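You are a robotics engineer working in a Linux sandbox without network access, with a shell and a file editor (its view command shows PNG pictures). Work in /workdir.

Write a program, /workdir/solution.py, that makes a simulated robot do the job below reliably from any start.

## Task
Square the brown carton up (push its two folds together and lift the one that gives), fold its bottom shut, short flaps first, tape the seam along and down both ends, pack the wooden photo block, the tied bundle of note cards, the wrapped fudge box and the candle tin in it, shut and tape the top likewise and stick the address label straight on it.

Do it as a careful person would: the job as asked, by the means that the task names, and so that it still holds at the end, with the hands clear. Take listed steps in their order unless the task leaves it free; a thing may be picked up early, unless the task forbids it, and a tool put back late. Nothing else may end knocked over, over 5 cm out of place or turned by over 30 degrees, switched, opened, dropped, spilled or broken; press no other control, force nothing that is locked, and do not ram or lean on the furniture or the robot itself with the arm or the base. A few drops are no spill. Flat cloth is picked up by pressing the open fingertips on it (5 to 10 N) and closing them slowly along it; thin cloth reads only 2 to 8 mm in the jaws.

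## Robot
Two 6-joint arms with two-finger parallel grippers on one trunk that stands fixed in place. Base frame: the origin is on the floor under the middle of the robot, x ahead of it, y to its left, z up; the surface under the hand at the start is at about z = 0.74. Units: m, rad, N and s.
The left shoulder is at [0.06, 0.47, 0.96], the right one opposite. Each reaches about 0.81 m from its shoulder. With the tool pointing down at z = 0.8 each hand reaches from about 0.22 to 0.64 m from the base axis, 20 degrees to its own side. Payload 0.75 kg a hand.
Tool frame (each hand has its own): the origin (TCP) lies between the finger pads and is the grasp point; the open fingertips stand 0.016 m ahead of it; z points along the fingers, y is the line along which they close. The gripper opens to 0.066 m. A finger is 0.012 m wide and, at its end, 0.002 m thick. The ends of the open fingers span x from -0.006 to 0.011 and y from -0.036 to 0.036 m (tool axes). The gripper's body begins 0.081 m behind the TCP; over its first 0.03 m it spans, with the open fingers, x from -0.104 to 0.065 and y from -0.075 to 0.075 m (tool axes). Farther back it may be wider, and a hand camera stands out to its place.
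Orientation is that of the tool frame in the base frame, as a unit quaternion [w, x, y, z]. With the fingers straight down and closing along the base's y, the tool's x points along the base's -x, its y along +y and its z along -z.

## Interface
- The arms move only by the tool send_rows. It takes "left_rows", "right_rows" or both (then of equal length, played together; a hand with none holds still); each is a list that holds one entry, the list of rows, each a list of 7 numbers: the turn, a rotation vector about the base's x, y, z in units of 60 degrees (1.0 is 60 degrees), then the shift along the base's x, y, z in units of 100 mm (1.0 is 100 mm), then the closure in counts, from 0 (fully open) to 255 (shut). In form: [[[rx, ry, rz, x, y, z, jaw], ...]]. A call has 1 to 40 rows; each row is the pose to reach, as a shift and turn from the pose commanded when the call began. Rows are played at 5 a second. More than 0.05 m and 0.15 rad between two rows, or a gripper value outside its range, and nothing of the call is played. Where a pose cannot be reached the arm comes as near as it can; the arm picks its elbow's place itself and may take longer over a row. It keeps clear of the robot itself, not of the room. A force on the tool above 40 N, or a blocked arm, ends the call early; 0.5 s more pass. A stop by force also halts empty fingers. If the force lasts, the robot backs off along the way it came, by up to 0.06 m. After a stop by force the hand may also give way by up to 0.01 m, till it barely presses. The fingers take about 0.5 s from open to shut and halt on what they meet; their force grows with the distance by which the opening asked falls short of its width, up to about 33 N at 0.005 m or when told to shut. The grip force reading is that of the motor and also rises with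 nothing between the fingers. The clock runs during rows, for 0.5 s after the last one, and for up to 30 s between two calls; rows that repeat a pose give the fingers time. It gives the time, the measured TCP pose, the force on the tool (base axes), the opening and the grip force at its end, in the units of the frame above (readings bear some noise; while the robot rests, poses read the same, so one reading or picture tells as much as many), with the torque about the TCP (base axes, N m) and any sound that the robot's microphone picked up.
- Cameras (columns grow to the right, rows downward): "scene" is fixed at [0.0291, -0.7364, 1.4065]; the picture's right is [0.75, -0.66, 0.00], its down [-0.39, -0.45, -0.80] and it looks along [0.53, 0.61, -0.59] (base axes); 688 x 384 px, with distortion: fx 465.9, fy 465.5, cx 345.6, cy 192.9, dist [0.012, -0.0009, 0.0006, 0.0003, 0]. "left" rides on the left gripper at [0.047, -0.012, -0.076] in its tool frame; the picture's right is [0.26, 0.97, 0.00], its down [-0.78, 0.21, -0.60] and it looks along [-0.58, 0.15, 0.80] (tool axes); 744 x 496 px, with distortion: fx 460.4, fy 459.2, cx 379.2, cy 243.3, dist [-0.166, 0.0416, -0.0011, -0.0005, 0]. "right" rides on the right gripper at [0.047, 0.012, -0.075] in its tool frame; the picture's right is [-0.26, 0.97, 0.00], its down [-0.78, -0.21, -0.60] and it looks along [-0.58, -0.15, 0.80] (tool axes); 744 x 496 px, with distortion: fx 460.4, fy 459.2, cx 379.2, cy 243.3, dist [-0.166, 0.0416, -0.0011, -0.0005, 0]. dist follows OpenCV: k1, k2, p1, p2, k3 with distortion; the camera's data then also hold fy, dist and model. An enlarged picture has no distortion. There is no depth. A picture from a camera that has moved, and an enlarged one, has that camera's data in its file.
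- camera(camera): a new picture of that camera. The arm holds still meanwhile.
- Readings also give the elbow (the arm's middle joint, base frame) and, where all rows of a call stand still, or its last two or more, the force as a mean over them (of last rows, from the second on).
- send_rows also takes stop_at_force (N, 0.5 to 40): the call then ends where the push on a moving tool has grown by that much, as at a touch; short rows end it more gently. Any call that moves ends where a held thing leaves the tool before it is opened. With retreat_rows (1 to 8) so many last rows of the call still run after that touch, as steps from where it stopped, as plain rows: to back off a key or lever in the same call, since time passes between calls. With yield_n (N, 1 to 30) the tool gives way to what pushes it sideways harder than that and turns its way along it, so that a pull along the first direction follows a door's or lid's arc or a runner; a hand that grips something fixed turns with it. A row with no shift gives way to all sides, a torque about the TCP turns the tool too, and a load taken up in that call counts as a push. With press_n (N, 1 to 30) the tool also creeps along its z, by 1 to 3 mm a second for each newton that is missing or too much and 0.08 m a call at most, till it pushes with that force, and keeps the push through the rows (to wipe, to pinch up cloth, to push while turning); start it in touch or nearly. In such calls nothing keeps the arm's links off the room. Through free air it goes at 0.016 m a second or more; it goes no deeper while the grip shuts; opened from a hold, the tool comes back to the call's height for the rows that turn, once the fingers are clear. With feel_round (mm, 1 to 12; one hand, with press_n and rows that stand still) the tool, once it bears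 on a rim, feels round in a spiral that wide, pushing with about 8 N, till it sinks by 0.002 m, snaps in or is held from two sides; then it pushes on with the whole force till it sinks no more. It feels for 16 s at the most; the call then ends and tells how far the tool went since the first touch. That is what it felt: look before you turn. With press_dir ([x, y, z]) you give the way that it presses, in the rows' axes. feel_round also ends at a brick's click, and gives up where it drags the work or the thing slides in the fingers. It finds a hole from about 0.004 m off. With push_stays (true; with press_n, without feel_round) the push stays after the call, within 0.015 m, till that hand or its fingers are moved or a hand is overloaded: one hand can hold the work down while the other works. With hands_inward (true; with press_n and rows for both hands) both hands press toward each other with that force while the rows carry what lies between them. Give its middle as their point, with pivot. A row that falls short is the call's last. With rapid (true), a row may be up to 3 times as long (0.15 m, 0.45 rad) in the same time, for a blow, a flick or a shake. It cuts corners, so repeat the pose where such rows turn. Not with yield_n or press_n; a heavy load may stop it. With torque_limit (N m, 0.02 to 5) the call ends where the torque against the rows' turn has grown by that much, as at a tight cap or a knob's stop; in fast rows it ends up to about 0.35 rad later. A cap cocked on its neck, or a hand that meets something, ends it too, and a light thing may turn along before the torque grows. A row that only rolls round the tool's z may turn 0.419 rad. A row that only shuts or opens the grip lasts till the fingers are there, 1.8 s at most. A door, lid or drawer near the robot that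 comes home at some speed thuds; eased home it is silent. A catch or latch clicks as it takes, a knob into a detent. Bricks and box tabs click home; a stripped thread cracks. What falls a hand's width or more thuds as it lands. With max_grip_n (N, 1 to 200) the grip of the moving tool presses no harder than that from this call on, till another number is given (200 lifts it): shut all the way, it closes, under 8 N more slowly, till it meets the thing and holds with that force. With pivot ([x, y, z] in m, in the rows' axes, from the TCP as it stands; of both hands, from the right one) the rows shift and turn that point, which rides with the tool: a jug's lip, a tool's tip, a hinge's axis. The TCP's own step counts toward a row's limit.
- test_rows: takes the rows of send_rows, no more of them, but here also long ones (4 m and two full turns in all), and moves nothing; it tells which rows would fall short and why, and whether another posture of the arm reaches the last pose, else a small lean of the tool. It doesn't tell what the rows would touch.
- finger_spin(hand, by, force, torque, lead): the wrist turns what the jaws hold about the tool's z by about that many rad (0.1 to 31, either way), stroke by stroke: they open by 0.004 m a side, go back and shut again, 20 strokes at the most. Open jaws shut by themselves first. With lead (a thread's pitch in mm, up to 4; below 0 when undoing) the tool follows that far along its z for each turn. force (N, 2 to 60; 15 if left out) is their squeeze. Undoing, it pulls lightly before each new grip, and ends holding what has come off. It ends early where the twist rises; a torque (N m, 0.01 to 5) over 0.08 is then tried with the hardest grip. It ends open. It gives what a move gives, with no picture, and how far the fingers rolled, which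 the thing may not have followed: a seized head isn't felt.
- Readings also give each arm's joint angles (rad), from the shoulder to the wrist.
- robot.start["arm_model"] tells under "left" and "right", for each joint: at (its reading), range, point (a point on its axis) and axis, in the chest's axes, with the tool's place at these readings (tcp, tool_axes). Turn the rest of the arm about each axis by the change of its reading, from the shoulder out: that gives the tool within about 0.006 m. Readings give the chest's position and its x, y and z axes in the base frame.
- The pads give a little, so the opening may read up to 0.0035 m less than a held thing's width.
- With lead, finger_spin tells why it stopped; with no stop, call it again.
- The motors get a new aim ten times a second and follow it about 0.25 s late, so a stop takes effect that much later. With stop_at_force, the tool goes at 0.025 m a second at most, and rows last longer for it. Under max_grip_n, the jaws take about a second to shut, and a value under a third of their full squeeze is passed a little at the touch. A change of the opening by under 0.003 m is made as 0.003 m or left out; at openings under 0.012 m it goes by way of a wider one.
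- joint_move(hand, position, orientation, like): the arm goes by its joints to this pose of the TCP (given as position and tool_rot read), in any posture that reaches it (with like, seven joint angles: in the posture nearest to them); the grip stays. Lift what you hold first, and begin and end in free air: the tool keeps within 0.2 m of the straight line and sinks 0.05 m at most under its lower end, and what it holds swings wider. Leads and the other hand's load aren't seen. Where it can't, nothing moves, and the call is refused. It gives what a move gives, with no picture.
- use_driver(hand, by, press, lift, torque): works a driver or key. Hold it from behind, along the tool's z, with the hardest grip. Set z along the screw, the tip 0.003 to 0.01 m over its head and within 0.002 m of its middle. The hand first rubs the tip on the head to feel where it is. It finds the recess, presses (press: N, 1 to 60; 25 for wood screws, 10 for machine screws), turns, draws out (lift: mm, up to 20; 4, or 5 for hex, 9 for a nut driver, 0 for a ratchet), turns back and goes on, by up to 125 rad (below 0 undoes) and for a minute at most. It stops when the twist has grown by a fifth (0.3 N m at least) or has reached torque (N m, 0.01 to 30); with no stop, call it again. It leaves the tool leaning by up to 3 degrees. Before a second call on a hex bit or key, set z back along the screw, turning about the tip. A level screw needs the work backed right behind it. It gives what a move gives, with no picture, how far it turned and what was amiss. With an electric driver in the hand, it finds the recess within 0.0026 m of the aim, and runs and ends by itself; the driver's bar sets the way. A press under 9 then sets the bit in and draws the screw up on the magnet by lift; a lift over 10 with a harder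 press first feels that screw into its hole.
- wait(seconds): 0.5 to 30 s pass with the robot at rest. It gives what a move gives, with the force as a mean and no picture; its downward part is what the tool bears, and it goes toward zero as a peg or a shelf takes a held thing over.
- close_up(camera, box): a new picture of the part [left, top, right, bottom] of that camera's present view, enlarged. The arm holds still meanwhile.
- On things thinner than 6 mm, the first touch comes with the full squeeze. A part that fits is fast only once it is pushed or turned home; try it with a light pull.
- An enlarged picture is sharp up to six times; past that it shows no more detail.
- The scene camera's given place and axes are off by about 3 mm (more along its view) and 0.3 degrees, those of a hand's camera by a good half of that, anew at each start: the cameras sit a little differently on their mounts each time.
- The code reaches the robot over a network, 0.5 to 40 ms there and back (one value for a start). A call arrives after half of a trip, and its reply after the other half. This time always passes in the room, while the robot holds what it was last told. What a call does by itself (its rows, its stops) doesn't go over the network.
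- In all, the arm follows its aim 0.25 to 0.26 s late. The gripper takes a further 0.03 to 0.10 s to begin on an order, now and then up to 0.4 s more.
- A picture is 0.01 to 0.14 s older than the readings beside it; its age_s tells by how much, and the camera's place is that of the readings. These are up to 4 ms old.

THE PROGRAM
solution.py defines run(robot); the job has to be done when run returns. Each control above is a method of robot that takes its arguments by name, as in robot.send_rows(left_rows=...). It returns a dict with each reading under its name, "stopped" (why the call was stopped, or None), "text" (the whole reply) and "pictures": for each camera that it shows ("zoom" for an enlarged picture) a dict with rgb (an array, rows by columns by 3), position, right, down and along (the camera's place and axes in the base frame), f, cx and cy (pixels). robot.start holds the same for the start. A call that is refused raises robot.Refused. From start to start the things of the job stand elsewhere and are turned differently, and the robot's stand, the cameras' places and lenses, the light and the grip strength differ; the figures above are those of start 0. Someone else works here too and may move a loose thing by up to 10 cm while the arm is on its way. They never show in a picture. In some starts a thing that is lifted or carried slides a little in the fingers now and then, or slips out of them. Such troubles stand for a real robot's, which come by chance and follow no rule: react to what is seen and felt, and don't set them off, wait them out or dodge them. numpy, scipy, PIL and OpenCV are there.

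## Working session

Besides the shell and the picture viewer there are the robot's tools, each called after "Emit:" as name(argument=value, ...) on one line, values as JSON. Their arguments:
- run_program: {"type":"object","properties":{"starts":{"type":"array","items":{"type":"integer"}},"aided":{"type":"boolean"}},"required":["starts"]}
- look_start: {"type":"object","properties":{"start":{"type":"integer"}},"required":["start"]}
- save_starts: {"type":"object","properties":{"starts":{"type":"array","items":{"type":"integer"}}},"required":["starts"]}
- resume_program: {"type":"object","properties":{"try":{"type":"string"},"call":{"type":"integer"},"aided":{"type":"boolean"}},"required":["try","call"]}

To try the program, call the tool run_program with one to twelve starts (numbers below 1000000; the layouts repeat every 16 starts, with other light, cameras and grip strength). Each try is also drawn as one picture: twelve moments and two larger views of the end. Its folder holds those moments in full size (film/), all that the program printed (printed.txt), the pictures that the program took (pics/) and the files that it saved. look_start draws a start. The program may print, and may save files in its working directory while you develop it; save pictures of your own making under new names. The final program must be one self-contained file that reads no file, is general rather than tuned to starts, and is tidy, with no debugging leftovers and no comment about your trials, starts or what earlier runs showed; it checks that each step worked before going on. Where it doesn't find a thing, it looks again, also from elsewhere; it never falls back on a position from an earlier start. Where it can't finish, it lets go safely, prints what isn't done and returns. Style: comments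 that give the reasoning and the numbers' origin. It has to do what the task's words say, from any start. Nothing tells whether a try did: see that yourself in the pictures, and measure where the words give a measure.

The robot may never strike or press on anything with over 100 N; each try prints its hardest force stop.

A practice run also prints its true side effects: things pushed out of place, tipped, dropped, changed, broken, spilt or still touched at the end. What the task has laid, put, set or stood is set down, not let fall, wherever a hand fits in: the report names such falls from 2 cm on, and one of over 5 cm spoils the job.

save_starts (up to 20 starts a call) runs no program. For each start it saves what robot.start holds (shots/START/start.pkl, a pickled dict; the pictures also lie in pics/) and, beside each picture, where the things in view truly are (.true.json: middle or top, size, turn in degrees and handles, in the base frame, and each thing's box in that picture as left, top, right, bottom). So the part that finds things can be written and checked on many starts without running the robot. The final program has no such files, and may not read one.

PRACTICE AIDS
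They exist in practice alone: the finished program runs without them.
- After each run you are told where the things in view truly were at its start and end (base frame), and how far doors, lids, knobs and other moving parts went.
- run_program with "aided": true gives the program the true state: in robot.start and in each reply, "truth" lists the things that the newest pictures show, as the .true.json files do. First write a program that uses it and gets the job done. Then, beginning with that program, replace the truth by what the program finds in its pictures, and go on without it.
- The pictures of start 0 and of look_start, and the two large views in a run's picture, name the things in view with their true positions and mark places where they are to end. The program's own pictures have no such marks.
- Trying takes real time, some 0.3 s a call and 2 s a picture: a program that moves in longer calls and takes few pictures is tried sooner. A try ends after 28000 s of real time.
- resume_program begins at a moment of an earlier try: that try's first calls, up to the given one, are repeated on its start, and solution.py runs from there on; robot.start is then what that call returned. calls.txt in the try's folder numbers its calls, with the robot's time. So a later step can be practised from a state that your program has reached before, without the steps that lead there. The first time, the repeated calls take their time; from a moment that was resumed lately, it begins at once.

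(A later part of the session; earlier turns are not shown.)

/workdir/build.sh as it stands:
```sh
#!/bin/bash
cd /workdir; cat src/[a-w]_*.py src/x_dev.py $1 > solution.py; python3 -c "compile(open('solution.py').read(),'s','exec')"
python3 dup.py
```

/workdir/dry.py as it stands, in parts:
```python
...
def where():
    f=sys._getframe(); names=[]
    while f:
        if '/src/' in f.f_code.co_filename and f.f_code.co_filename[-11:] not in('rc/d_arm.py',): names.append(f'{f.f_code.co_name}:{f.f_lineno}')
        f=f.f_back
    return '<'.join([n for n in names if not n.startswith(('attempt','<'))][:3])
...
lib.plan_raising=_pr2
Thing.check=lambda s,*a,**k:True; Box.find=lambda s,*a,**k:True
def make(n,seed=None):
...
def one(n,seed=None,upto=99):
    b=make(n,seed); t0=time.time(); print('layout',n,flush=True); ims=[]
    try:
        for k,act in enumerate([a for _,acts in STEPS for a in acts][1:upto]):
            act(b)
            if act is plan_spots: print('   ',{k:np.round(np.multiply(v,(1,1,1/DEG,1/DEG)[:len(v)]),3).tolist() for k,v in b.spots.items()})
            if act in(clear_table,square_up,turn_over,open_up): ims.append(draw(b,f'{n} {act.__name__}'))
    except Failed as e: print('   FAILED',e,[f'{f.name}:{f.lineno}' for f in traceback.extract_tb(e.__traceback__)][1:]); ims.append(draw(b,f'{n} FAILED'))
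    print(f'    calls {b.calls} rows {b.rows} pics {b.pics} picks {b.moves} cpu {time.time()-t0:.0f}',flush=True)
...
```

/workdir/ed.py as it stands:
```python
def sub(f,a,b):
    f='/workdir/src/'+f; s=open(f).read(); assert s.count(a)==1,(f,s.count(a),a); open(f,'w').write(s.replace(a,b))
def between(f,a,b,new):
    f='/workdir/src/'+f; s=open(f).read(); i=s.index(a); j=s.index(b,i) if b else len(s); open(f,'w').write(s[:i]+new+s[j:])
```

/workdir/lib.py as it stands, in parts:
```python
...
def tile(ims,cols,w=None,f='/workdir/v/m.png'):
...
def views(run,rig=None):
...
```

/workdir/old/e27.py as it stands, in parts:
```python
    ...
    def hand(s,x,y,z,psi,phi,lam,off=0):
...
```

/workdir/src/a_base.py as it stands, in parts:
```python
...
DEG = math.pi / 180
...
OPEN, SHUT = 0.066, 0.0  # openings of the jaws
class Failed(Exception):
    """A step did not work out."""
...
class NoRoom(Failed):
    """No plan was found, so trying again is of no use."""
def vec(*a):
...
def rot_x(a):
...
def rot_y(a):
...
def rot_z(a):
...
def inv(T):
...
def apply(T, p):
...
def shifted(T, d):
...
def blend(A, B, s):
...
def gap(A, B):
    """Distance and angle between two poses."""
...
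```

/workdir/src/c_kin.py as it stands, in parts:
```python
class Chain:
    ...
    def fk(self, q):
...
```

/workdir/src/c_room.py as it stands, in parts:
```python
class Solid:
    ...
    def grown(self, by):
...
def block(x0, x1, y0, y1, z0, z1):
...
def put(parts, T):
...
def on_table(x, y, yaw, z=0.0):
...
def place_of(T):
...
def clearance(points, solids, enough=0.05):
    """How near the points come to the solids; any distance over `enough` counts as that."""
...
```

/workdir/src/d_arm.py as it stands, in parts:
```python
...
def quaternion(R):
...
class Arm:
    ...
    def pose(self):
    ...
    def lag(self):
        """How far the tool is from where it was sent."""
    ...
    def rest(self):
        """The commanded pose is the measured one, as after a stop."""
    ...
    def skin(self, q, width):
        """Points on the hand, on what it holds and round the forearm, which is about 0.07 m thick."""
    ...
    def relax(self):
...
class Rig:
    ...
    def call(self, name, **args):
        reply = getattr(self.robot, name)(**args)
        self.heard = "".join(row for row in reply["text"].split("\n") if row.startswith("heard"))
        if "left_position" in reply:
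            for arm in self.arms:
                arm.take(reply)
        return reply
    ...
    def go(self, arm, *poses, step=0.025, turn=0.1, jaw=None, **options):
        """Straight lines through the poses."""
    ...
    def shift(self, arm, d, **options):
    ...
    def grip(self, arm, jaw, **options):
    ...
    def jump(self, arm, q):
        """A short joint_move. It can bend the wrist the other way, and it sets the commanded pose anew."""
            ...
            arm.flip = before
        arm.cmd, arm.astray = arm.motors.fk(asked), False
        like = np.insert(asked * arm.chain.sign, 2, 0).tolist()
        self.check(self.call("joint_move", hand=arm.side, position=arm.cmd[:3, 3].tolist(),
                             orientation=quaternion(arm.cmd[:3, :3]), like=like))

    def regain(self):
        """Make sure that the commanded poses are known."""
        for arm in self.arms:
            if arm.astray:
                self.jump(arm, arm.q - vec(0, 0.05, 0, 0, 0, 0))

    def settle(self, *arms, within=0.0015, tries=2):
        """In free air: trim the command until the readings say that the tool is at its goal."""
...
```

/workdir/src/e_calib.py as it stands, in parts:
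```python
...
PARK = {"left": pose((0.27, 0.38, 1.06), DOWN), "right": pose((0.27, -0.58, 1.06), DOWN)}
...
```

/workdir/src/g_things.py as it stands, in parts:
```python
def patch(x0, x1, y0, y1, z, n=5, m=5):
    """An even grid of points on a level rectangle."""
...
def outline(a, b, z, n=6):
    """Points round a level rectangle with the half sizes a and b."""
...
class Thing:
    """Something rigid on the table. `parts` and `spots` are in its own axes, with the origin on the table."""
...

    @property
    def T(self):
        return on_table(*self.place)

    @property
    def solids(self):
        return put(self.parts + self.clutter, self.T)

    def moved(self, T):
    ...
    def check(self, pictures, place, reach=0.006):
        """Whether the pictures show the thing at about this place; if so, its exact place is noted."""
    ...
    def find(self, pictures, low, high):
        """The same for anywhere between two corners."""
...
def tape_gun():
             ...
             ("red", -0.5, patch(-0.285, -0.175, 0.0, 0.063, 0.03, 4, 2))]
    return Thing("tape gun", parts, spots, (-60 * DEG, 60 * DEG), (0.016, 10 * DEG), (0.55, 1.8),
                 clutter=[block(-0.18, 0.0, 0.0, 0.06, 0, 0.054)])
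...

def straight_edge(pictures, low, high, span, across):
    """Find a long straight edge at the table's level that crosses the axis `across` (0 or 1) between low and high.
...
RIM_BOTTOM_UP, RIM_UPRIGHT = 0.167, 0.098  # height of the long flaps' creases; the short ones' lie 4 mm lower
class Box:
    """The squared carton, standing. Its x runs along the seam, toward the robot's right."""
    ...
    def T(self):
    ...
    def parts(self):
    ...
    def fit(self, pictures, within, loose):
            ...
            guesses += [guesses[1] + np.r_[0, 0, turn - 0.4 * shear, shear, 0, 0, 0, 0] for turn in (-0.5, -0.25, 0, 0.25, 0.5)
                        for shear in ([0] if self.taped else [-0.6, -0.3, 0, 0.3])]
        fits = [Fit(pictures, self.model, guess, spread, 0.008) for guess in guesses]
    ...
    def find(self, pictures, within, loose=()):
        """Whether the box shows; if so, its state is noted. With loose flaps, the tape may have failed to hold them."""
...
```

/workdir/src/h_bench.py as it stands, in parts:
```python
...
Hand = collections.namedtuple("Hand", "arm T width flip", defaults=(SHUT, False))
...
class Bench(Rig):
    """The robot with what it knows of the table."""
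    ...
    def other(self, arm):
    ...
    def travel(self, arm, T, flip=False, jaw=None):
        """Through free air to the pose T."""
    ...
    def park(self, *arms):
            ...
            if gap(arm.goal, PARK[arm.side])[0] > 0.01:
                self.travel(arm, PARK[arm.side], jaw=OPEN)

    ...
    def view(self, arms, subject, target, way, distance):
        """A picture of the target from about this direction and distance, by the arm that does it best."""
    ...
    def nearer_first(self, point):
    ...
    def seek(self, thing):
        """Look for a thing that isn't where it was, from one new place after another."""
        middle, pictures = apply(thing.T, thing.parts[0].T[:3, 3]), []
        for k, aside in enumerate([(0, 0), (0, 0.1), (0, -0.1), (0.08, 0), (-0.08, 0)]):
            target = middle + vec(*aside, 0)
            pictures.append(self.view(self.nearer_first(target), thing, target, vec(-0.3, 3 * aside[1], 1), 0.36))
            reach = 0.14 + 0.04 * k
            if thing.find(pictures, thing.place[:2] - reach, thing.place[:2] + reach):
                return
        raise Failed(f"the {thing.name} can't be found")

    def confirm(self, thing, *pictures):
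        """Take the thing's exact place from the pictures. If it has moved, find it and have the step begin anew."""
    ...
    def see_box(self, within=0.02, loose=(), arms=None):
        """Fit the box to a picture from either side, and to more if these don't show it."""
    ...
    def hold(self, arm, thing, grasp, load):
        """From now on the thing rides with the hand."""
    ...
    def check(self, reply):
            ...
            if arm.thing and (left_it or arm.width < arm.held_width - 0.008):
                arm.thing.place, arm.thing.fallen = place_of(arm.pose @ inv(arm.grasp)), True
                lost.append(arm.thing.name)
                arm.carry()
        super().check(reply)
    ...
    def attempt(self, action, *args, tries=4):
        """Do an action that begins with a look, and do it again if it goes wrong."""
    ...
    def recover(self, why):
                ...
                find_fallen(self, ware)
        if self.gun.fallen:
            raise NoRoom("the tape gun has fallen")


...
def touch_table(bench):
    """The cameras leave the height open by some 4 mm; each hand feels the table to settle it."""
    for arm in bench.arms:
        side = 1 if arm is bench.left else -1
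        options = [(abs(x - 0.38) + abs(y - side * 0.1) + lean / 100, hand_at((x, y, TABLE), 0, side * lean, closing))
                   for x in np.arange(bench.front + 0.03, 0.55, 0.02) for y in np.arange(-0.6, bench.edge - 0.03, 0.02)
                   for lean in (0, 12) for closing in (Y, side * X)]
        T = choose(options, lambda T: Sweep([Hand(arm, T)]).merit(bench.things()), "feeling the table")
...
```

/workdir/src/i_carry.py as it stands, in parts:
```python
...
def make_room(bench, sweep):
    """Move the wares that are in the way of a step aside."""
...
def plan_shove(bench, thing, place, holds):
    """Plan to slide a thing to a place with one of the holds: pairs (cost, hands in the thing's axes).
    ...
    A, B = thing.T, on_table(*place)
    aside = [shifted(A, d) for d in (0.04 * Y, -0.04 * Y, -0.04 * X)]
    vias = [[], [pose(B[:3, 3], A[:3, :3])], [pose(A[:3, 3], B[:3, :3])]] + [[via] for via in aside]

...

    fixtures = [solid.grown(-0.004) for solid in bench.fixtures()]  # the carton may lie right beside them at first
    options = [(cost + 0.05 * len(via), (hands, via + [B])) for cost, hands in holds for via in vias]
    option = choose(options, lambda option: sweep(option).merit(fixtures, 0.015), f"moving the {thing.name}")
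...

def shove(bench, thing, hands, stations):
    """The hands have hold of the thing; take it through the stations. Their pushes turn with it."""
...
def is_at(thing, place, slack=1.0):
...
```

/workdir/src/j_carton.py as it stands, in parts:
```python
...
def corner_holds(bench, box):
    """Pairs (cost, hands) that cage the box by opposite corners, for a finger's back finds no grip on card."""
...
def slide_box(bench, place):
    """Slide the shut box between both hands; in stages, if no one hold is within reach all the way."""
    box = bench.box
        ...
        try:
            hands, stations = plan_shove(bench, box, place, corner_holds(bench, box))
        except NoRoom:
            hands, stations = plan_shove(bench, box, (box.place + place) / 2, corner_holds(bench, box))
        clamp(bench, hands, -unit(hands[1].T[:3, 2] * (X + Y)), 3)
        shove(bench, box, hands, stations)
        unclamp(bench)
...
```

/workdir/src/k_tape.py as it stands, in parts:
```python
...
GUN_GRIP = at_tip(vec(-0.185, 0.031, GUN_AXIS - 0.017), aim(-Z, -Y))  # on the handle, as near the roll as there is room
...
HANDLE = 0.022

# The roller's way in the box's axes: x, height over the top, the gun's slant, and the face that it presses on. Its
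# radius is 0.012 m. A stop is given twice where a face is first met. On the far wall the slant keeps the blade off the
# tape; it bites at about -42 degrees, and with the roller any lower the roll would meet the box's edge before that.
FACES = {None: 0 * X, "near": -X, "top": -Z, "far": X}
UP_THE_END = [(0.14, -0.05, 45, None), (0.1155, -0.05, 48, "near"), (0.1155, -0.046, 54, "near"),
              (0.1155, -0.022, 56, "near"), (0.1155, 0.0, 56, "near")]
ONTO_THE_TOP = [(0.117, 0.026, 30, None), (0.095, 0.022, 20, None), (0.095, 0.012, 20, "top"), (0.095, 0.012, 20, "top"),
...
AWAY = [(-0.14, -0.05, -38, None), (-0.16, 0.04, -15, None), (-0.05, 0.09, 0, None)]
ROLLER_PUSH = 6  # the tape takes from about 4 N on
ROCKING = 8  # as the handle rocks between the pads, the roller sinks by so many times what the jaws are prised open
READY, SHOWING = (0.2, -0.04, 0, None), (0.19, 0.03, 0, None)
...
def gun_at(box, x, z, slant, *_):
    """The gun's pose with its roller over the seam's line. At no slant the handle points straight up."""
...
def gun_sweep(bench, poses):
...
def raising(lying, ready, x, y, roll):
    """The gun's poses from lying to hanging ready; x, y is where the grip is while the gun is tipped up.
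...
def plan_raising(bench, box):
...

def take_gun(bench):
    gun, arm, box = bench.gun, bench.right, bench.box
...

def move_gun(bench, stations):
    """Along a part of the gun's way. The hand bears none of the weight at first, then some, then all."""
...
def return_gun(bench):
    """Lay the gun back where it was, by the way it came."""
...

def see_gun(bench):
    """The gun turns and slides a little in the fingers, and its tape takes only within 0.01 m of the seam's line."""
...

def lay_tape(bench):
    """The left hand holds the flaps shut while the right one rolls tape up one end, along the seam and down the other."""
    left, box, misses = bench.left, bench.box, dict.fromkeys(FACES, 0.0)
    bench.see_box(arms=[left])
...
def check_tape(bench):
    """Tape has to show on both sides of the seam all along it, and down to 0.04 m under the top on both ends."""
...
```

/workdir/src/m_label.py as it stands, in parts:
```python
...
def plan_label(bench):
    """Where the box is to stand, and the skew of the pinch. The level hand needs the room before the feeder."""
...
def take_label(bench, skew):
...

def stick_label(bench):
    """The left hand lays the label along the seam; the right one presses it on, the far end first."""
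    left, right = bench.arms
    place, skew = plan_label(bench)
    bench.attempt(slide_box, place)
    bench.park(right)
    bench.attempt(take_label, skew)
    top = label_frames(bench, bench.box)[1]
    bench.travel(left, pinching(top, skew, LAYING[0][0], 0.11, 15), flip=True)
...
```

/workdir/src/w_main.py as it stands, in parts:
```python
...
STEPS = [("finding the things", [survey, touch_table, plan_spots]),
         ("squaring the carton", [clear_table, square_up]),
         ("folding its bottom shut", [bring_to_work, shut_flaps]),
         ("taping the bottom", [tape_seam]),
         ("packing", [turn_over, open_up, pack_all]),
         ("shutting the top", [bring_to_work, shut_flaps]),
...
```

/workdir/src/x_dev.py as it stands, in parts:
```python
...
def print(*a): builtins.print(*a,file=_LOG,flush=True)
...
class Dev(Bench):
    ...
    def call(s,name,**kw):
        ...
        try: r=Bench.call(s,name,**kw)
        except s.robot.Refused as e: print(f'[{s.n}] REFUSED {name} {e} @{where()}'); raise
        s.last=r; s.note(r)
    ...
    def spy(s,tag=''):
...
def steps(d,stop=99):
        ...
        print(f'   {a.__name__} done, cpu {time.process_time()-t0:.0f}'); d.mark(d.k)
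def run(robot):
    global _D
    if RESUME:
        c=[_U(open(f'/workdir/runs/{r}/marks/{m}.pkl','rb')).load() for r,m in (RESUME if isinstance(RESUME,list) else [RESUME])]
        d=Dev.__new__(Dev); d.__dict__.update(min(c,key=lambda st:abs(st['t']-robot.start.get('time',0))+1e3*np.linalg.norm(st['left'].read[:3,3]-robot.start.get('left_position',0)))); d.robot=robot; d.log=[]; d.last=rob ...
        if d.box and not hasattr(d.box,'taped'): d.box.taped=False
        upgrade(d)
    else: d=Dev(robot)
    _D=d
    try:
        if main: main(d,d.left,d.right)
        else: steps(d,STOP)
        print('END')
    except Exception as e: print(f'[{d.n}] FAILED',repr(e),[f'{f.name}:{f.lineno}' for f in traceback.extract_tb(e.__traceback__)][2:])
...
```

```bash
cd /workdir; python3 - <<'EOF'
from ed import *
sub('h_bench.py','''        middle, pictures = apply(thing.T, thing.parts[0].T[:3, 3]), []
        for k, aside in enumerate([(0, 0), (0, 0.1), (0, -0.1), (0.08, 0), (-0.08, 0)]):
            target = middle + vec(*aside, 0)
            pictures.append(self.view(self.nearer_first(target), thing, target, vec(-0.3, 3 * aside[1], 1), 0.36))
            reach = 0.14 + 0.04 * k
            if thing.find(pictures, thing.place[:2] - reach, thing.place[:2] + reach):
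                return
''','''        middle, pictures = apply(thing.T, thing.middle), []
        for k, aside in enumerate([(0, 0), (0, 0.1), (0, -0.1), (0.08, 0), (-0.08, 0)]):
            target = middle + vec(*aside, 0)
            with contextlib.suppress(NoRoom):
                pictures.append(self.view(self.nearer_first(target), thing, target, vec(-0.3, 3 * aside[1], 1), 0.36))
                reach = 0.14 + 0.04 * k + np.linalg.norm(thing.middle[:2])
                if thing.find(pictures, middle[:2] - reach, middle[:2] + reach):
                    return
''')
sub('g_things.py','''    @property
    def solids(self):
        return put(self.parts + self.clutter, self.T)
''','''    @property
    def middle(self):
        return np.mean([part.T[:3, 3] for part in self.parts], axis=0)

    @property
    def solids(self):
        return put(self.parts + self.clutter, self.T)
''')
sub('h_bench.py','''                arm.thing.place, arm.thing.fallen = place_of(arm.pose @ inv(arm.grasp)), True
                lost.append(arm.thing.name)
''','''                thing, yaw = arm.thing, place_of(arm.pose @ inv(arm.grasp))[2]
                thing.place, thing.fallen = np.r_[(arm.tip - rot_z(yaw) @ thing.middle)[:2], yaw], True
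                lost.append(thing.name)
''')
sub('h_bench.py','''        if self.gun.fallen:
            raise NoRoom("the tape gun has fallen")
''','''        if self.gun.fallen:
            fetch_gun(self)
''')
sub('g_things.py','''(-60 * DEG, 60 * DEG), (0.016, 10 * DEG), (0.55, 1.8),''','''(-180 * DEG, 180 * DEG), (0.016, 10 * DEG), (0.55, 1.8),''')
sub('i_carry.py','''    fixtures = [solid.grown(-0.004) for solid in bench.fixtures()]  # the carton may lie right beside them at first
''','''    fixtures = bench.fixtures(thing) + bench.solids([bench.box] * (thing is not bench.box))
    fixtures = [solid.grown(-0.004) for solid in fixtures]  # the thing may lie right beside them at first
''')
sub('i_carry.py','''def shove(bench, thing, hands, stations):''','''def plan_stage(bench, thing, place, holds):
    """The same, but for only a part of the way if no one hold stays within reach for all of it."""
    for share in (1, 0.7, 0.5, 0.25):
        with contextlib.suppress(NoRoom):
            return plan_shove(bench, thing, place_of(blend(thing.T, on_table(*place), share)), holds)
    raise NoRoom(f"there is no room or reach for moving the {thing.name}")


def shove(bench, thing, hands, stations):''')
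sub('j_carton.py','''        try:
            hands, stations = plan_shove(bench, box, place, corner_holds(bench, box))
        except NoRoom:
            hands, stations = plan_shove(bench, box, (box.place + place) / 2, corner_holds(bench, box))
''','''        hands, stations = plan_stage(bench, box, place, corner_holds(bench, box))
''')
sub('j_carton.py','''"""Slide the shut box between both hands; in stages, if no one hold is within reach all the way."""''','''"""Slide the shut box between both hands."""''')
between('k_tape.py','def take_gun(bench):','def move_gun(','''def grip_handle(bench, arm, T, flip):
    bench.travel(arm, shifted(T, 0.07 * Z), flip, OPEN)
    bench.settle(arm)
    bench.go(arm, T, step=0.012)
    if arm.lag[2] < 0.006:
        bench.grip(arm, SHUT, max_grip_n=200)
    if abs(arm.width - HANDLE) > 0.005:
        bench.grip(arm, OPEN)
        bench.shift(arm, 0.08 * Z)
        raise Failed("the fingers miss the tape gun's handle")


def take_gun(bench):
    gun, arm, box = bench.gun, bench.right, bench.box
    bench.confirm(gun, bench.view([arm], gun, apply(gun.T, gun.middle), vec(-0.15, 0, 1), 0.33))
    way = raising(gun.T, gun_at(box, *READY), *plan_raising(bench, box))
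    make_room(bench, gun_sweep(bench, way[::2]))
    grip_handle(bench, arm, way[0] @ GUN_GRIP, True)
    bench.hold(arm, gun, GUN_GRIP, 0)
    bench.gun_way = way
    move_gun(bench, range(1, len(way)))


''')
sub('k_tape.py','''def see_gun(bench):''','''def fetch_gun(bench):
    """A gun that has slipped out comes to lie on its side. From there it is drawn back to its place by the handle."""
    gun, home = bench.gun, place_of(bench.gun_way[0])
    holds = [(abs(lean) / 100 + abs(side) / 30, [Hand(arm, GUN_GRIP @ pose(R=R), OPEN, flip)])
             for arm in bench.arms for flip in (False, True) for lean in (0, -15, 15) for side in (0, -6, 6)
             for turn in (0, math.pi) for R in [rot_y(lean * DEG) @ rot_x(side * DEG) @ rot_z(turn)]]
    for _ in range(6):
        bench.seek(gun)
        if is_at(gun, home, 1.5):
            gun.fallen = False
            return
        (hand,), stations = plan_stage(bench, gun, home, holds)
        bench.park(bench.other(hand.arm))
        grip_handle(bench, hand.arm, gun.T @ hand.T, hand.flip)
        shove(bench, gun, [hand], stations)
        bench.grip(hand.arm, OPEN)
        bench.shift(hand.arm, 0.07 * Z)
    raise Failed("the tape gun doesn't get back to its place")


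def see_gun(bench):''')
sub('k_tape.py','''    lay_tape(bench)
    return_gun(bench)
    check_tape(bench)''','''    lay_tape(bench)
    bench.attempt(empty_hands)
    check_tape(bench)''')
sub('w_main.py','''    for arm in bench.arms:
        arm.relax()
    bench.regain()
''','''    for arm in bench.arms:
        arm.relax()
        arm.goal, arm.q_goal = arm.pose, arm.q  # a move may have been given up before it was played
    bench.regain()
''')
sub('g_things.py','[-0.6, -0.3, 0, 0.3]','[-0.9, -0.6, -0.3, 0, 0.3]')
sub('d_arm.py','''        reply = getattr(self.robot, name)(**args)
''','''        try:
            reply = getattr(self.robot, name)(**args)
        except self.robot.Refused as why:
            raise Failed(f"the robot refuses a call ({why})") from why
''')
sub('d_arm.py','''        arm.cmd, arm.astray = arm.motors.fk(asked), False
        like = np.insert(asked * arm.chain.sign, 2, 0).tolist()
        self.check(self.call("joint_move", hand=arm.side, position=arm.cmd[:3, 3].tolist(),
                             orientation=quaternion(arm.cmd[:3, :3]), like=like))

    def regain(self):
        """Make sure that the commanded poses are known."""
        for arm in self.arms:
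            if arm.astray:
                self.jump(arm, arm.q - vec(0, 0.05, 0, 0, 0, 0))
''','''        T, like = arm.motors.fk(asked), np.insert(asked * arm.chain.sign, 2, 0).tolist()
        reply = self.call("joint_move", hand=arm.side, position=T[:3, 3].tolist(), orientation=quaternion(T[:3, :3]), like=like)
        arm.cmd, arm.astray = T, False
        self.check(reply)

    def regain(self):
        """Make sure that the commanded poses are known. Where that is refused, the measured pose is near enough."""
        for arm in self.arms:
            if arm.astray:
                try:
                    self.jump(arm, arm.q - vec(0, 0.05, 0, 0, 0, 0))
                except Failed:
                    arm.rest()
''')
sub('x_dev.py','''        except s.robot.Refused as e: print''','''        except Failed as e: print''')
between('w_main.py','def run(robot):',None,'''def run(robot):
    bench = Bench(robot)
    for k, (_, actions) in enumerate(STEPS):
        try:
            for action in actions:
                action(bench)
        except Failed as why:
            print(f"Stopped, as {why}. Not done: {', '.join(name for name, _ in STEPS[k:])}.")
            for action in (empty_hands, Bench.park):
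                with contextlib.suppress(Failed):
                    action(bench)
            return
''')
EOF
cat src/e_calib.py | sed -n 1,200p; cat src/b_cam.py
```

```text
def skew(v):
    S = np.zeros(v.shape[:-1] + (3, 3))
    S[..., 0, 1], S[..., 0, 2], S[..., 1, 2] = -v[..., 2], v[..., 1], -v[..., 0]
    return S - np.swapaxes(S, -1, -2)


def nudged(T, d):
    """The pose T shifted by d[:3] and turned about its own origin by d[3:]."""
    return pose(T[:3, 3] + d[:3], rot(d[3:]) @ T[:3, :3])


def difference(A, B):
    return np.r_[A[:3, 3] - B[:3, 3], rotvec(A[:3, :3] @ B[:3, :3].T)]


def eye_pose(arm, eye, target, roll=0.0):
    """The tool pose that puts the arm's camera at `eye`, looking at `target`, rolled from upright."""
    along = unit(np.subtract(target, eye))
    right = unit(np.cross(along, Z + 0.2 * X))
    return pose(eye, np.column_stack([right, np.cross(along, right), along]) @ rot_z(roll)) @ inv(arm.mount)


def feature_tracks(views):
    """Points of the room that show in three or more pictures: view, point and image ray of each sighting."""
    sift = cv2.SIFT_create(900, contrastThreshold=0.02)
    found = []
    for view in views:
        mask = None if view.arm is None else (~finger_mask(view, 12)).astype(np.uint8)
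        keys, desc = sift.detectAndCompute(cv2.cvtColor(view.rgb, cv2.COLOR_RGB2GRAY), mask)
        if len(keys) < 10:
            found.append(None)
            continue
        # SIFT works on a doubled picture, which shifts its points by a quarter pixel.
        rays = view.rays(np.array([k.pt for k in keys]) - 0.25) @ view.T[:3, :3]
        found.append((rays[:, :2], np.sqrt(desc / desc.sum(1, keepdims=True))))
    links = []
    for i, j in itertools.combinations([k for k, f in enumerate(found) if f], 2):
        alike = found[i][1] @ found[j][1].T
        rows, best = np.arange(len(alike)), alike.argmax(1)
        first, mutual = alike[rows, best], alike.argmax(0)[best] == rows
        alike[rows, best] = 0
        ok = np.flatnonzero(mutual & (1 - first < 0.55 * (1 - alike.max(1))))
        if len(ok) >= 16:
            inliers = cv2.findEssentialMat(found[i][0][ok], found[j][0][best[ok]], np.eye(3), cv2.USAC_ACCURATE,
                                           0.999, 1 / 460)[1]
            if inliers is not None and inliers.sum() >= 14:
                links += [(first[a], (i, a), (j, best[a])) for a in ok[inliers.ravel() > 0]]
    track = {}
    for _, a, b in sorted(links, reverse=True):
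        A, B = track.setdefault(a, dict([a])), track.setdefault(b, dict([b]))
        if A is not B and not A.keys() & B.keys():
            A.update(B)
            track.update({item: A for item in B.items()})
    tracks = sorted({id(t): t for t in track.values() if len(t) >= 3}.values(), key=len, reverse=True)[:1200]
    seen = [(i, n, found[i][0][a]) for n, t in enumerate(tracks) for i, a in t.items()]
    return [np.array(column) for column in zip(*seen)] if seen else [np.zeros(0, int)] * 3


def finger_mask(view, grow):
    """Where the hand's own fingers are in its camera's picture."""
    mask = np.zeros((view.h, view.w), np.uint8)
    for side in (1, -1):
        corners = [(x * s, side * (view.width / 2 + y), TIP - back)
                   for back, x, out in FINGER for s in (1, -1) for y in (0, out)]
        c = apply(inv(view.arm.mount), corners)
        # Draw the finger as a cloud of points, as a part of it lies behind the camera.
        pairs = np.array(list(itertools.combinations(c, 2)))
        s = np.linspace(0, 1, 12)[:, None, None]
        cloud = (pairs[:, 0] * s + pairs[:, 1] * (1 - s)).reshape(-1, 3)
        uv = view.project(cloud[cloud[:, 2] > 0.015], np.eye(4))
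        cv2.fillConvexPoly(mask, cv2.convexHull(np.clip(uv, -3000, 3000).astype(np.int32)), 1)
    return cv2.dilate(mask, np.ones((2 * grow + 1,) * 2, np.uint8)) > 0


# Prior spread of the unknowns: an arm's joint offsets (the rolls carry most of the stated 2 to 6 degrees), its
# camera's seat (shift, turn), the same for the other arm, and the scene camera.
ARM_SPREAD = np.r_[0.007, 0.007, 0.007, 0.04, 0.02, 0.07, [0.0015] * 3, [0.003] * 3]
SPREAD = np.r_[ARM_SPREAD, ARM_SPREAD, [0.003] * 3, [0.005] * 3]


def bundle_adjust(rig, views):
    """Find the joint offsets and camera seats under which all pictures agree on where the room's features are."""
    cam, point, ray = feature_tracks(views)
    if len(cam) < 500:
        raise Failed("too few features to calibrate on")
    n, m = len(views), point.max() + 1

    def predicted(x):
        poses = []
        for view in views:
            if view.arm is None:
                poses.append(nudged(view.T, x[24:]))
            else:
                own = x[12 * rig.arms.index(view.arm):][:12]
                poses.append(view.arm.chain.fk(view.q_read + own[:6]) @ view.arm.mount @ pose(own[6:9], rot(own[9:])))
        return np.array(poses)

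    x = np.zeros(30)
    T = predicted(x)
    # First guess for the points: nearest to all their rays, drawn a little toward the back of the table.
    d = np.einsum("nij,nj->ni", T[cam, :3, :3], np.c_[ray, np.ones(len(ray))])
    across = np.eye(3) - d[:, :, None] * d[:, None, :] / (d * d).sum(1)[:, None, None]
    A, b = np.tile(1e-3 * np.eye(3), (m, 1, 1)), np.tile(1e-3 * vec(0.65, -0.2, 0.85), (m, 1))
    np.add.at(A, point, across)
    np.add.at(b, point, np.einsum("nij,nj->ni", across, T[cam, :3, 3]))
    P = np.linalg.solve(A, b[..., None])[..., 0]
    focal = np.minimum([view.K[0, 0] for view in views], 1200)[cam]
    # Each picture may stray from the model by the noise of its readings.
    stray = np.ravel([[5e-4] * 3 + [15e-4] * 3 if view.arm else [1e-4] * 6 for view in views])
    for scale in [40, 30, 20, 14, 10, 7, 5, 3, 2, 1.5] + [1.0] * 10:
        R, w = T[cam, :3, :3], P[point] - T[cam, :3, 3]
        c = np.einsum("nji,nj->ni", R, w)
        depth = np.maximum(c[:, 2:], 0.05)
        miss = (c[:, :2] / depth - ray) * focal[:, None]
        size = np.linalg.norm(miss, axis=1)
        weight = (1 / (1 + (size / scale) ** 2) / max(0.6, scale / 2) ** 2)[:, None, None]
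        D = np.concatenate([np.tile(np.eye(2), (len(c), 1, 1)), -(c[:, :2] / depth)[..., None]], 2)
        Jp = (D * (focal[:, None] / depth)[..., None]) @ R.transpose(0, 2, 1)
        Jc = np.concatenate([-Jp, Jp @ skew(w)], 2)
        Wc, Wp = weight * Jc.transpose(0, 2, 1), weight * Jp.transpose(0, 2, 1)
        U, V, W = np.zeros((n, 6, 6)), np.tile(400 * np.eye(3), (m, 1, 1)), np.zeros((n, 6, m, 3))
        gc, gp = np.zeros((n, 6)), np.zeros((m, 3))
        np.add.at(U, cam, Wc @ Jc)
        np.add.at(V, point, Wp @ Jp)
        np.add.at(gc, cam, (Wc @ miss[..., None])[..., 0])
        np.add.at(gp, point, (Wp @ miss[..., None])[..., 0])
        W[cam, :, point] = Wc @ Jp
        V = np.linalg.inv(V)
        WV, W = np.einsum("cinj,njk->cink", W, V, optimize=True).reshape(6 * n, -1), W.reshape(6 * n, -1)

        def strays(x):
            return np.ravel([difference(a, b) for a, b in zip(T, predicted(x))]) / stray

        e = strays(x)
        J = np.c_[np.diag(1 / stray), np.transpose([(strays(x + 1e-5 * u) - e) / 1e-5 for u in np.eye(30)])]
        H = block_diag(block_diag(*U) - WV @ W.T, np.diag(SPREAD ** -2)) + J.T @ J
        step = -np.linalg.solve(H, np.r_[gc.ravel() - WV @ gp.ravel(), x / SPREAD ** 2] + J.T @ e)
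        P -= np.einsum("nij,nj->ni", V, gp + (W.T @ step[:6 * n]).reshape(m, 3))
        T = np.array([nudged(a, s) for a, s in zip(T, step[:6 * n].reshape(n, 6))])
        x += step[6 * n:]
    if (size < 1.5).sum() < 400:
        raise Failed("the pictures don't agree on a calibration")
    return x, T


DOWN = aim(-Z, Y)
PARK = {"left": pose((0.27, 0.38, 1.06), DOWN), "right": pose((0.27, -0.58, 1.06), DOWN)}

# Camera places (x, y, z, roll in degrees) for looking at the back of the table, where the leaflet gives features.
# They turn every joint both ways, which tells the offsets apart, and keep the hand above z = 0.92 and before
# x = 0.55, clear of all that stands on the table.
CALIBRATION_EYES = {
    "left": [(0.35, 0.3, 1.0, 120), (0.4, 0.3, 1.2, 60), (0.4, 0.2, 1.2, -60), (0.4, -0.1, 1.1, 0),
             (0.25, 0, 1.0, -120), (0.25, 0.3, 1.0, -120), (0.35, -0.1, 1.0, 120)],
    "right": [(0.35, 0, 1.1, 0), (0.3, -0.2, 1.2, 0), (0.25, -0.1, 1.1, -60), (0.25, -0.4, 1.0, 120),
              (0.4, -0.1, 1.2, -120), (0.3, -0.6, 1.1, 60), (0.35, -0.5, 1.0, -120)]}


def tour(rig, eyes, target):
    """Pictures from high places, one arm after the other. target(eye) is where the camera looks."""
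    views = []
    for arm in rig.arms:
        for *eye, roll in eyes[arm.side]:
            rig.swing(arm, eye_pose(arm, vec(*eye), target(eye), roll * DEG))
            views.append(rig.look(arm))
        rig.swing(arm, PARK[arm.side])
    return views


def calibrate(rig):
    """The readings are off by a constant angle at each joint. Returns the hands' pictures, with their true poses."""
    rig.regain()
    rig.swing(rig.right, PARK["right"])
    views = tour(rig, CALIBRATION_EYES, lambda eye: vec(0.6, -0.2, 0.8))
    scene = rig.look(None)
    views.append(scene)
    for y in (-0.33, -0.13):
        middle = np.clip(scene.project(vec(0.7, y, 0.86)), (115, 64), (scene.w - 115, scene.h - 64))
        views.append(rig.zoom(None, np.r_[middle - (115, 64), middle + (115, 64)]))
    x, poses = bundle_adjust(rig, views)
    for arm, own in zip(rig.arms, x[:24].reshape(2, 12)):
        arm.offset, arm.mount = own[:6], arm.mount @ pose(own[6:9], rot(own[9:]))
        arm.goal, arm.q_goal = arm.pose, arm.q
    for view, T in zip(views, poses):
        view.T = T
    return [view for view in views if view.arm]


class View:
    """One picture with its camera."""

    def __init__(self, pic):
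        self.rgb = np.ascontiguousarray(pic["rgb"])
        self.h, self.w = self.rgb.shape[:2]
        axes = np.column_stack([pic["right"], pic["down"], pic["along"]])
        u, _, vt = np.linalg.svd(axes)
        self.T = pose(pic["position"], u @ vt)
        self.K = np.array([[pic["f"], 0, pic["cx"]], [0, pic.get("fy", pic["f"]), pic["cy"]], [0, 0, 1.0]])
        self.dist = np.array(pic.get("dist", np.zeros(5)), float)

    def project(self, pts, T=None):
        T = self.T if T is None else T
        c = (np.asarray(pts, float) - T[:3, 3]) @ T[:3, :3]
        depth = np.maximum(c[..., 2], 1e-3)
        x, y = c[..., 0] / depth, c[..., 1] / depth
        r2 = np.minimum(x * x + y * y, 2.0)
        k1, k2, p1, p2, k3 = self.dist
        s = 1 + r2 * (k1 + r2 * (k2 + r2 * k3))
        xd = x * s + 2 * p1 * x * y + p2 * (r2 + 2 * x * x)
        yd = y * s + p1 * (r2 + 2 * y * y) + 2 * p2 * x * y
        return np.stack([self.K[0, 0] * xd + self.K[0, 2], self.K[1, 1] * yd + self.K[1, 2]], -1)

    def rays(self, uv):
        n = cv2.undistortPointsIter(np.asarray(uv, float).reshape(-1, 1, 2), self.K, self.dist, None, None,
                                    (cv2.TERM_CRITERIA_COUNT, 20, 0)).reshape(-1, 2)
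        return np.c_[n, np.ones(len(n))] @ self.T[:3, :3].T
```

```bash
cd /workdir; python3 - <<'EOF'
from ed import *
sub('h_bench.py','self.travel(arm, PARK[arm.side], jaw=OPEN)','self.travel(arm, PARK[arm.side], jaw=None if arm.thing else OPEN)')
sub('g_things.py','''def straight_edge(''','''def stuck_label(z, yaw):
    """The label on a box's top at this height: it hides the colours of card and tape, which show all round it."""
    inner, around = patch(-0.05, 0.05, -0.032, 0.032, z, 6, 5), outline(0.064, 0.045, z)
    spots = [(paint, weight, p) for paint in ("card", "orange") for weight, p in ((-1, inner), (1, around))]
    return Thing("stuck label", [block(-0.057, 0.057, -0.038, 0.038, z, z + 0.0004)], spots, (yaw - 0.6, yaw + 0.6),
                 (0.012, 12 * DEG), (0.45, 0.4))


def straight_edge(''')
sub('m_label.py','''def stick_label(bench):
    """The left hand lays the label along the seam; the right one presses it on, the far end first."""
    left, right = bench.arms
    place, skew = plan_label(bench)
    bench.attempt(slide_box, place)
    bench.park(right)
    bench.attempt(take_label, skew)
    top''','''def lay_label(bench, skew):
    """The left hand lays the label along the seam; the right one presses it on, the far end first."""
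    left, right = bench.arms
    top''')
s=open('src/m_label.py').read()
s+='''

def label_once(bench):
    place, skew = plan_label(bench)
    slide_box(bench, place)
    bench.park(bench.right)
    take_label(bench, skew)
    lay_label(bench, skew)
    pictures, box = bench.see_box(), bench.box
    label = stuck_label(box.top, box.place[2])
    if not label.find(pictures, box.place[:2] - 0.05, box.place[:2] + 0.05):
        raise Failed("the label isn't on the box")
    return gap(label.T, box.T)[1]


def stick_label(bench):
    askew = bench.attempt(label_once)
    if askew > 8 * DEG:
        raise Failed(f"the label is {askew / DEG:.0f} degrees askew")
'''
open('src/m_label.py','w').write(s)
sub('k_tape.py','''# The roller's way in the box's axes: x, height over the top, the gun's slant, and the face that it presses on. Its
# radius is 0.012 m. A stop is given twice where a face is first met. On the far wall the slant keeps the blade off the
# tape; it bites at about -42 degrees, and with the roller any lower the roll would meet the box's edge before that.
''','''# The roller's way in the box's axes: x, height over the top, the gun's slant, and the face that it presses on. Its
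# radius is 0.012 m. A stop is given twice where a face is first met. On the walls the gun slants steeply: the push
# then runs nearly along the handle, which would otherwise rock between the pads before the roller bears enough.
# The far wall is met a radius under its edge, so that the roller can't hang on that. There the slant also keeps the
# blade off the tape; it bites at about -44 degrees, and with the roller any lower the roll would meet the edge first.
''')
sub('k_tape.py','ROLLER_PUSH = 6  # the tape takes from about 4 N on','ROLLER_PUSH = 6  # the tape takes from about 5 N on')
EOF
cat > t6.py <<'EOF'
# dry test of fetch_gun from several fall places
from dry import *
import lib
for n in map(int,sys.argv[1:]):
    for place in [(0.47,-0.33,88),(0.42,-0.2,83),(0.6,-0.3,40),(0.35,-0.3,130),(0.3,-0.4,180),(0.5,-0.55,-90),(0.55,-0.45,-40)]:
        b=make(n); b.said=set()
        for w in b.wares: w.place=None
        b.flat.place=None; b.box=Box((0.38,-0.05,-50*DEG),RIM_BOTTOM_UP,(90,90,90,90))
        b.gun_way=[b.gun.T]; b.gun.place=vec(*place)*(1,1,DEG); b.gun.fallen=True
        Thing.find=lambda s,*a:True
        t0=time.time(); print(n,place,'clear',round(clearance(np.concatenate([s.skin() for s in b.gun.solids]),b.fixtures(b.gun)+b.box.solids),3),flush=True)
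        _s=lib.shove
        def sh(bench,thing,hands,st): _s(bench,thing,hands,st); print('    stage',hands[0].arm.side,hands[0].flip,np.round(thing.place*(1,1,1/DEG),2))
        lib.shove=sh
        try: fetch_gun(b)
        except Failed as e: print('   FAILED',e)
        lib.shove=_s; print('    cpu',round(time.time()-t0))
EOF
export OMP_NUM_THREADS=1 OPENBLAS_NUM_THREADS=1; sed -i "s/^Thing.check=lambda/Thing.find=lambda s,*a:(setattr(s,'place',vec(*a[1]+0.05,s.yaws[0]+0.6)) if s.name=='stuck label' else 0) or True; Thing.check=lambda/" dry.py; (timeout 500 python3 t6.py 7 > v/a.txt 2>&1 &) ; timeout 500 python3 t6.py 3 | grep -v "gun -\|gun 0"; sleep 5; grep -v "gun -\|gun 0" v/a.txt
```

```text
3 (0.47, -0.33, 88) clear 0.05
    stage right False [ 0.66 -0.75  0.  ]
    cpu 0
3 (0.42, -0.2, 83) clear 0.022
    stage right False [ 0.66 -0.75 -0.  ]
    cpu 0
3 (0.6, -0.3, 40) clear 0.009
    stage right False [ 0.61 -0.41 30.  ]
   FAILED there is no room or reach for moving the tape gun
    cpu 9
3 (0.35, -0.3, 130) clear 0.05
    stage right False [ 0.66 -0.75 -0.  ]
    cpu 0
3 (0.3, -0.4, 180) clear 0.027
    stage right False [ 0.66 -0.75  0.  ]
    cpu 0
3 (0.5, -0.55, -90) clear 0.007
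    stage right False [ 0.66 -0.75 -0.  ]
    cpu 0
3 (0.55, -0.45, -40) clear 0.032
    stage right False [ 0.66 -0.75 -0.  ]
    cpu 0
7 (0.47, -0.33, 88) clear 0.05
    stage right False [ 0.6  -0.51  1.  ]
    cpu 0
7 (0.42, -0.2, 83) clear 0.022
    stage right False [ 0.6  -0.51  1.  ]
    cpu 0
7 (0.6, -0.3, 40) clear 0.019
    stage right False [ 0.6  -0.51  1.  ]
    cpu 0
7 (0.35, -0.3, 130) clear 0.05
    stage right False [ 0.6  -0.51  1.  ]
    cpu 0
7 (0.3, -0.4, 180) clear 0.037
    stage right False [ 0.6  -0.51  1.  ]
    cpu 1
7 (0.5, -0.55, -90) clear 0.019
    stage right False [ 0.6  -0.51  1.  ]
    cpu 0
7 (0.55, -0.45, -40) clear 0.042
    stage right False [ 0.6  -0.51  1.  ]
    cpu 0
```

```bash
cd /workdir; python3 - <<'EOF'
from ed import *
sub('i_carry.py','''    aside = [shifted(A, d) for d in (0.04 * Y, -0.04 * Y, -0.04 * X)]
''','''    aside = [shifted(A, d) for d in (0.04 * Y, -0.04 * Y, -0.04 * X)] + [shifted(B, -0.1 * X)]
''')
EOF
cat > ex/e58.py <<'EOF'
RESUME=[('090_start37',7)]
def main(d,L,R):
    global move_gun
    mg=move_gun
    def dropping(bench,stations):
        global move_gun
        move_gun=mg
        mg(bench,range(1,34)); bench.grip(R,OPEN); bench.call('wait',seconds=1); bench.spy()
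        R.width=0; bench.check({'text':'','stopped':None})
    move_gun=dropping
    steps(d,8)
EOF
./build.sh ex/e58.py
```

```text
(no output)
```

Emit:
resume_program(try="090_start37", call=217, aided=true)

```text
start 37: the program ran to its end; ended at 1229 s after 66 calls; force stops 0; side effects: none; picture: runs/099_start37/film.png
truly, at the start (base frame, m): brown carton middle [0.439, -0.12, 0.742], turned -111.0 degrees; wooden photo block middle [0.341, 0.11, 0.752], turned -27.0 degrees; brown carton inside top [0.4, -0.105, 0.813], turned -111.0 degrees; tied bundle of note cards middle [0.469, 0.076, 0.75], turned -93.0 degrees; wrapped fudge box middle [0.357, 0.246, 0.757], turned -118.0 degrees; candle tin middle [0.545, 0.282, 0.757], turned 92.0 degrees; address label middle [0.57, 0.135, 0.815], turned -103.0 degrees; brown carton front bottom flap middle [0.361, -0.09, 0.742], turned to 0.0 degrees (shut 90.0, open 0.0); brown carton left bottom flap middle [0.375, -0.063, 0.748], turned to 0.0 degrees (shut 90.0, open 0.0); brown carton back bottom flap middle [0.31, -0.22, 0.751], turned to 0.0 degrees (shut 90.0, open 0.0); brown carton left wall middle [0.45, -0.092, 0.748], turned to 2.0 degrees (shut 90.0, open 0.0); brown carton back wall middle [0.388, -0.25, 0.751], turned to 178.0 degrees (shut 90.0, open 0.0); brown carton left top flap middle [0.524, -0.121, 0.748], turned to 0.0 degrees (shut 90.0, open 0.0); brown carton front top flap middle [0.517, -0.151, 0.742], turned to 0.0 degrees (shut 90.0, open 0.0); brown carton back top flap middle [0.466, -0.281, 0.751], turned to 0.0 degrees (shut 90.0, open 0.0); label feeder middle [0.595, 0.129, 0.777], turned -103.0 degrees
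truly, at the end (base frame, m): brown carton middle [0.315, -0.128, 0.859], turned -49.0 degrees; wooden photo block middle [0.424, 0.314, 0.752], turned 91.0 degrees; brown carton inside top [0.369, -0.081, 0.901], turned -49.0 degrees; tied bundle of note cards middle [0.291, 0.313, 0.75], turned 91.0 degrees; wrapped fudge box middle [0.357, 0.246, 0.757], turned -118.0 degrees; candle tin middle [0.545, 0.282, 0.757], turned 92.0 degrees; address label middle [0.57, 0.135, 0.815], turned -103.0 degrees; red tape gun middle [0.379, -0.27, 0.767], turned 32.0 degrees; brown carton front bottom flap middle [0.337, -0.109, 0.929], turned to 52.3 degrees (shut 90.0, open 0.0); brown carton right bottom flap middle [0.413, -0.131, 0.904], turned to 88.1 degrees (shut 90.0, open 0.0); brown carton right wall middle [0.437, -0.157, 0.859], turned to 89.6 degrees (shut 90.0, open 0.0); brown carton right top flap middle [0.437, -0.158, 0.779], turned to 0.0 degrees (shut 90.0, open 0.0); brown carton back bottom flap middle [0.403, -0.052, 0.929], turned to 52.2 degrees (shut 90.0, open 0.0); brown carton left bottom flap middle [0.326, -0.031, 0.904], turned to 88.4 degrees (shut 90.0, open 0.0); brown carton back wall middle [0.424, -0.034, 0.859], turned to 90.4 degrees (shut 90.0, open 0.0); brown carton left wall middle [0.302, -0.004, 0.859], turned to 89.6 degrees (shut 90.0, open 0.0)
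truly, parts that move: brown carton front bottom flap turns from 90 (shut) to 0 (open) degrees: 0 at the start, 0 to 52.3 on the way, 52.3 at the end; brown carton left bottom flap turns from 90 (shut) to 0 (open) degrees: 0 at the start, 0 to 88.4 on the way, 88.4 at the end; brown carton back bottom flap turns from 90 (shut) to 0 (open) degrees: 0 at the start, 0 to 52.2 on the way, 52.2 at the end; brown carton left wall turns from 90 (shut) to 0 (open) degrees: 2 at the start, 2 to 89.6 on the way, 89.6 at the end; brown carton back wall turns from 90 (shut) to 0 (open) degrees: 178 at the start, 90.4 to 178 on the way, 90.4 at the end; brown carton left top flap turns from 90 (shut) to 0 (open) degrees: 0 at the start, 0 to 0 on the way, 0 at the end; brown carton front top flap turns from 90 (shut) to 0 (open) degrees: 0 at the start, 0 to 0.4 on the way, 0.4 at the end; brown carton back top flap turns from 90 (shut) to 0 (open) degrees: 0 at the start, 0 to 0 on the way, 0 at the end
```

```bash
cd /workdir; cat runs/$(ls runs | tail -1)/out.txt
```

```text
[221]   saw tape gun [ 0.62  -0.532  2.463] sup 0.91 col 2.47 err [-6.9 -8.2] -1.5 @confirm<take_gun<tape_once
[226]   right holds tape gun w=0.0224
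[232] spy  [  0.369  -0.081 -49.   ] bb=52 fb=52 lb=88 lw=90 rb=88
[232] RETRY: the tape gun has slipped from the fingers
[237]   NOT tape gun [  0.345  -0.409 -33.897] sup 0.01 col 0.45 err [-182.9 -175.9] -65.9 @find<seek<fetch_gun
[239]   NOT tape gun [ 0.528 -0.304  8.596] sup 0.31 col 0.88 err [  0.9 -70.8] -23.4 @find<seek<fetch_gun
[242]   NOT tape gun [ 0.528 -0.303  8.732] sup 0.30 col 1.06 err [  0.8 -70.3] -23.3 @find<seek<fetch_gun
[245]   NOT tape gun [ 0.528 -0.304  8.718] sup 0.31 col 1.06 err [  0.8 -70.3] -23.3 @find<seek<fetch_gun
[247]   NOT tape gun [ 0.529 -0.301 10.194] sup 0.33 col 1.13 err [  1.9 -67.9] -21.8 @find<seek<fetch_gun
[247] RETRY: the tape gun can't be found
[249]   NOT tape gun [  0.252  -0.416 -78.692] sup 0.01 col 0.62 err [-275.4 -182.7] 69.3 @find<seek<fetch_gun
[251]   NOT tape gun [ 0.53  -0.297 11.528] sup 0.32 col 0.85 err [  2.8 -64.2] -20.5 @find<seek<fetch_gun
[254]   NOT tape gun [ 0.53  -0.299 10.482] sup 0.30 col 0.96 err [  1.9 -66.3] -21.5 @find<seek<fetch_gun
[257]   NOT tape gun [ 0.528 -0.303  8.681] sup 0.31 col 1.04 err [  0.5 -70.1] -23.3 @find<seek<fetch_gun
[259]   NOT tape gun [ 0.529 -0.301 10.227] sup 0.33 col 1.13 err [  1.7 -67.6] -21.8 @find<seek<fetch_gun
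[259] RETRY: the tape gun can't be found
[261]   NOT tape gun [ 0.351 -0.187 92.343] sup 0.01 col 0.45 err [-176.7   46.1] 60.3 @find<seek<fetch_gun
[263]   NOT tape gun [ 0.529 -0.303  8.766] sup 0.29 col 0.85 err [  1.2 -70.3] -23.2 @find<seek<fetch_gun
[266]   NOT tape gun [ 0.529 -0.303  8.807] sup 0.28 col 1.03 err [  1.2 -70.1] -23.2 @find<seek<fetch_gun
[269]   NOT tape gun [ 0.529 -0.304  8.619] sup 0.30 col 1.04 err [  1.1 -70.9] -23.4 @find<seek<fetch_gun
[271]   NOT tape gun [ 0.528 -0.305  8.157] sup 0.32 col 1.04 err [  0.4 -71.9] -23.8 @find<seek<fetch_gun
[271] RETRY: the tape gun can't be found
[273]   NOT tape gun [  0.347  -0.409 -29.442] sup 0.01 col 0.62 err [-180.2 -175.7] -61.4 @find<seek<fetch_gun
[275]   NOT tape gun [ 0.528 -0.303  8.601] sup 0.29 col 0.86 err [  0.9 -70.3] -23.4 @find<seek<fetch_gun
[278]   NOT tape gun [ 0.528 -0.303  8.909] sup 0.31 col 1.02 err [  0.6 -69.5] -23.1 @find<seek<fetch_gun
[281]   NOT tape gun [ 0.53  -0.299 10.893] sup 0.31 col 1.04 err [  2.8 -65.9] -21.1 @find<seek<fetch_gun
[283]   NOT tape gun [ 0.528 -0.305  8.15 ] sup 0.33 col 1.04 err [  0.2 -71.8] -23.9 @find<seek<fetch_gun
[283] FAILED Failed("the tape gun can't be found") ['steps:2773', 'tape_seam:2393', 'attempt:1462', 'recover:2749', 'recover:1477', 'fetch_gun:2265', 'seek:1396']
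```

```bash
cd /workdir; python3 - <<'EOF'
from lib import *
V=views('099_start37')
tile([v.rgb for v in V if v.n in (232,237,239,242)]+[np.array(Image.open('runs/088_start44/film.png').convert('RGB'))[600:,:640]],3,500)
EOF
```

```text
(no output)
```

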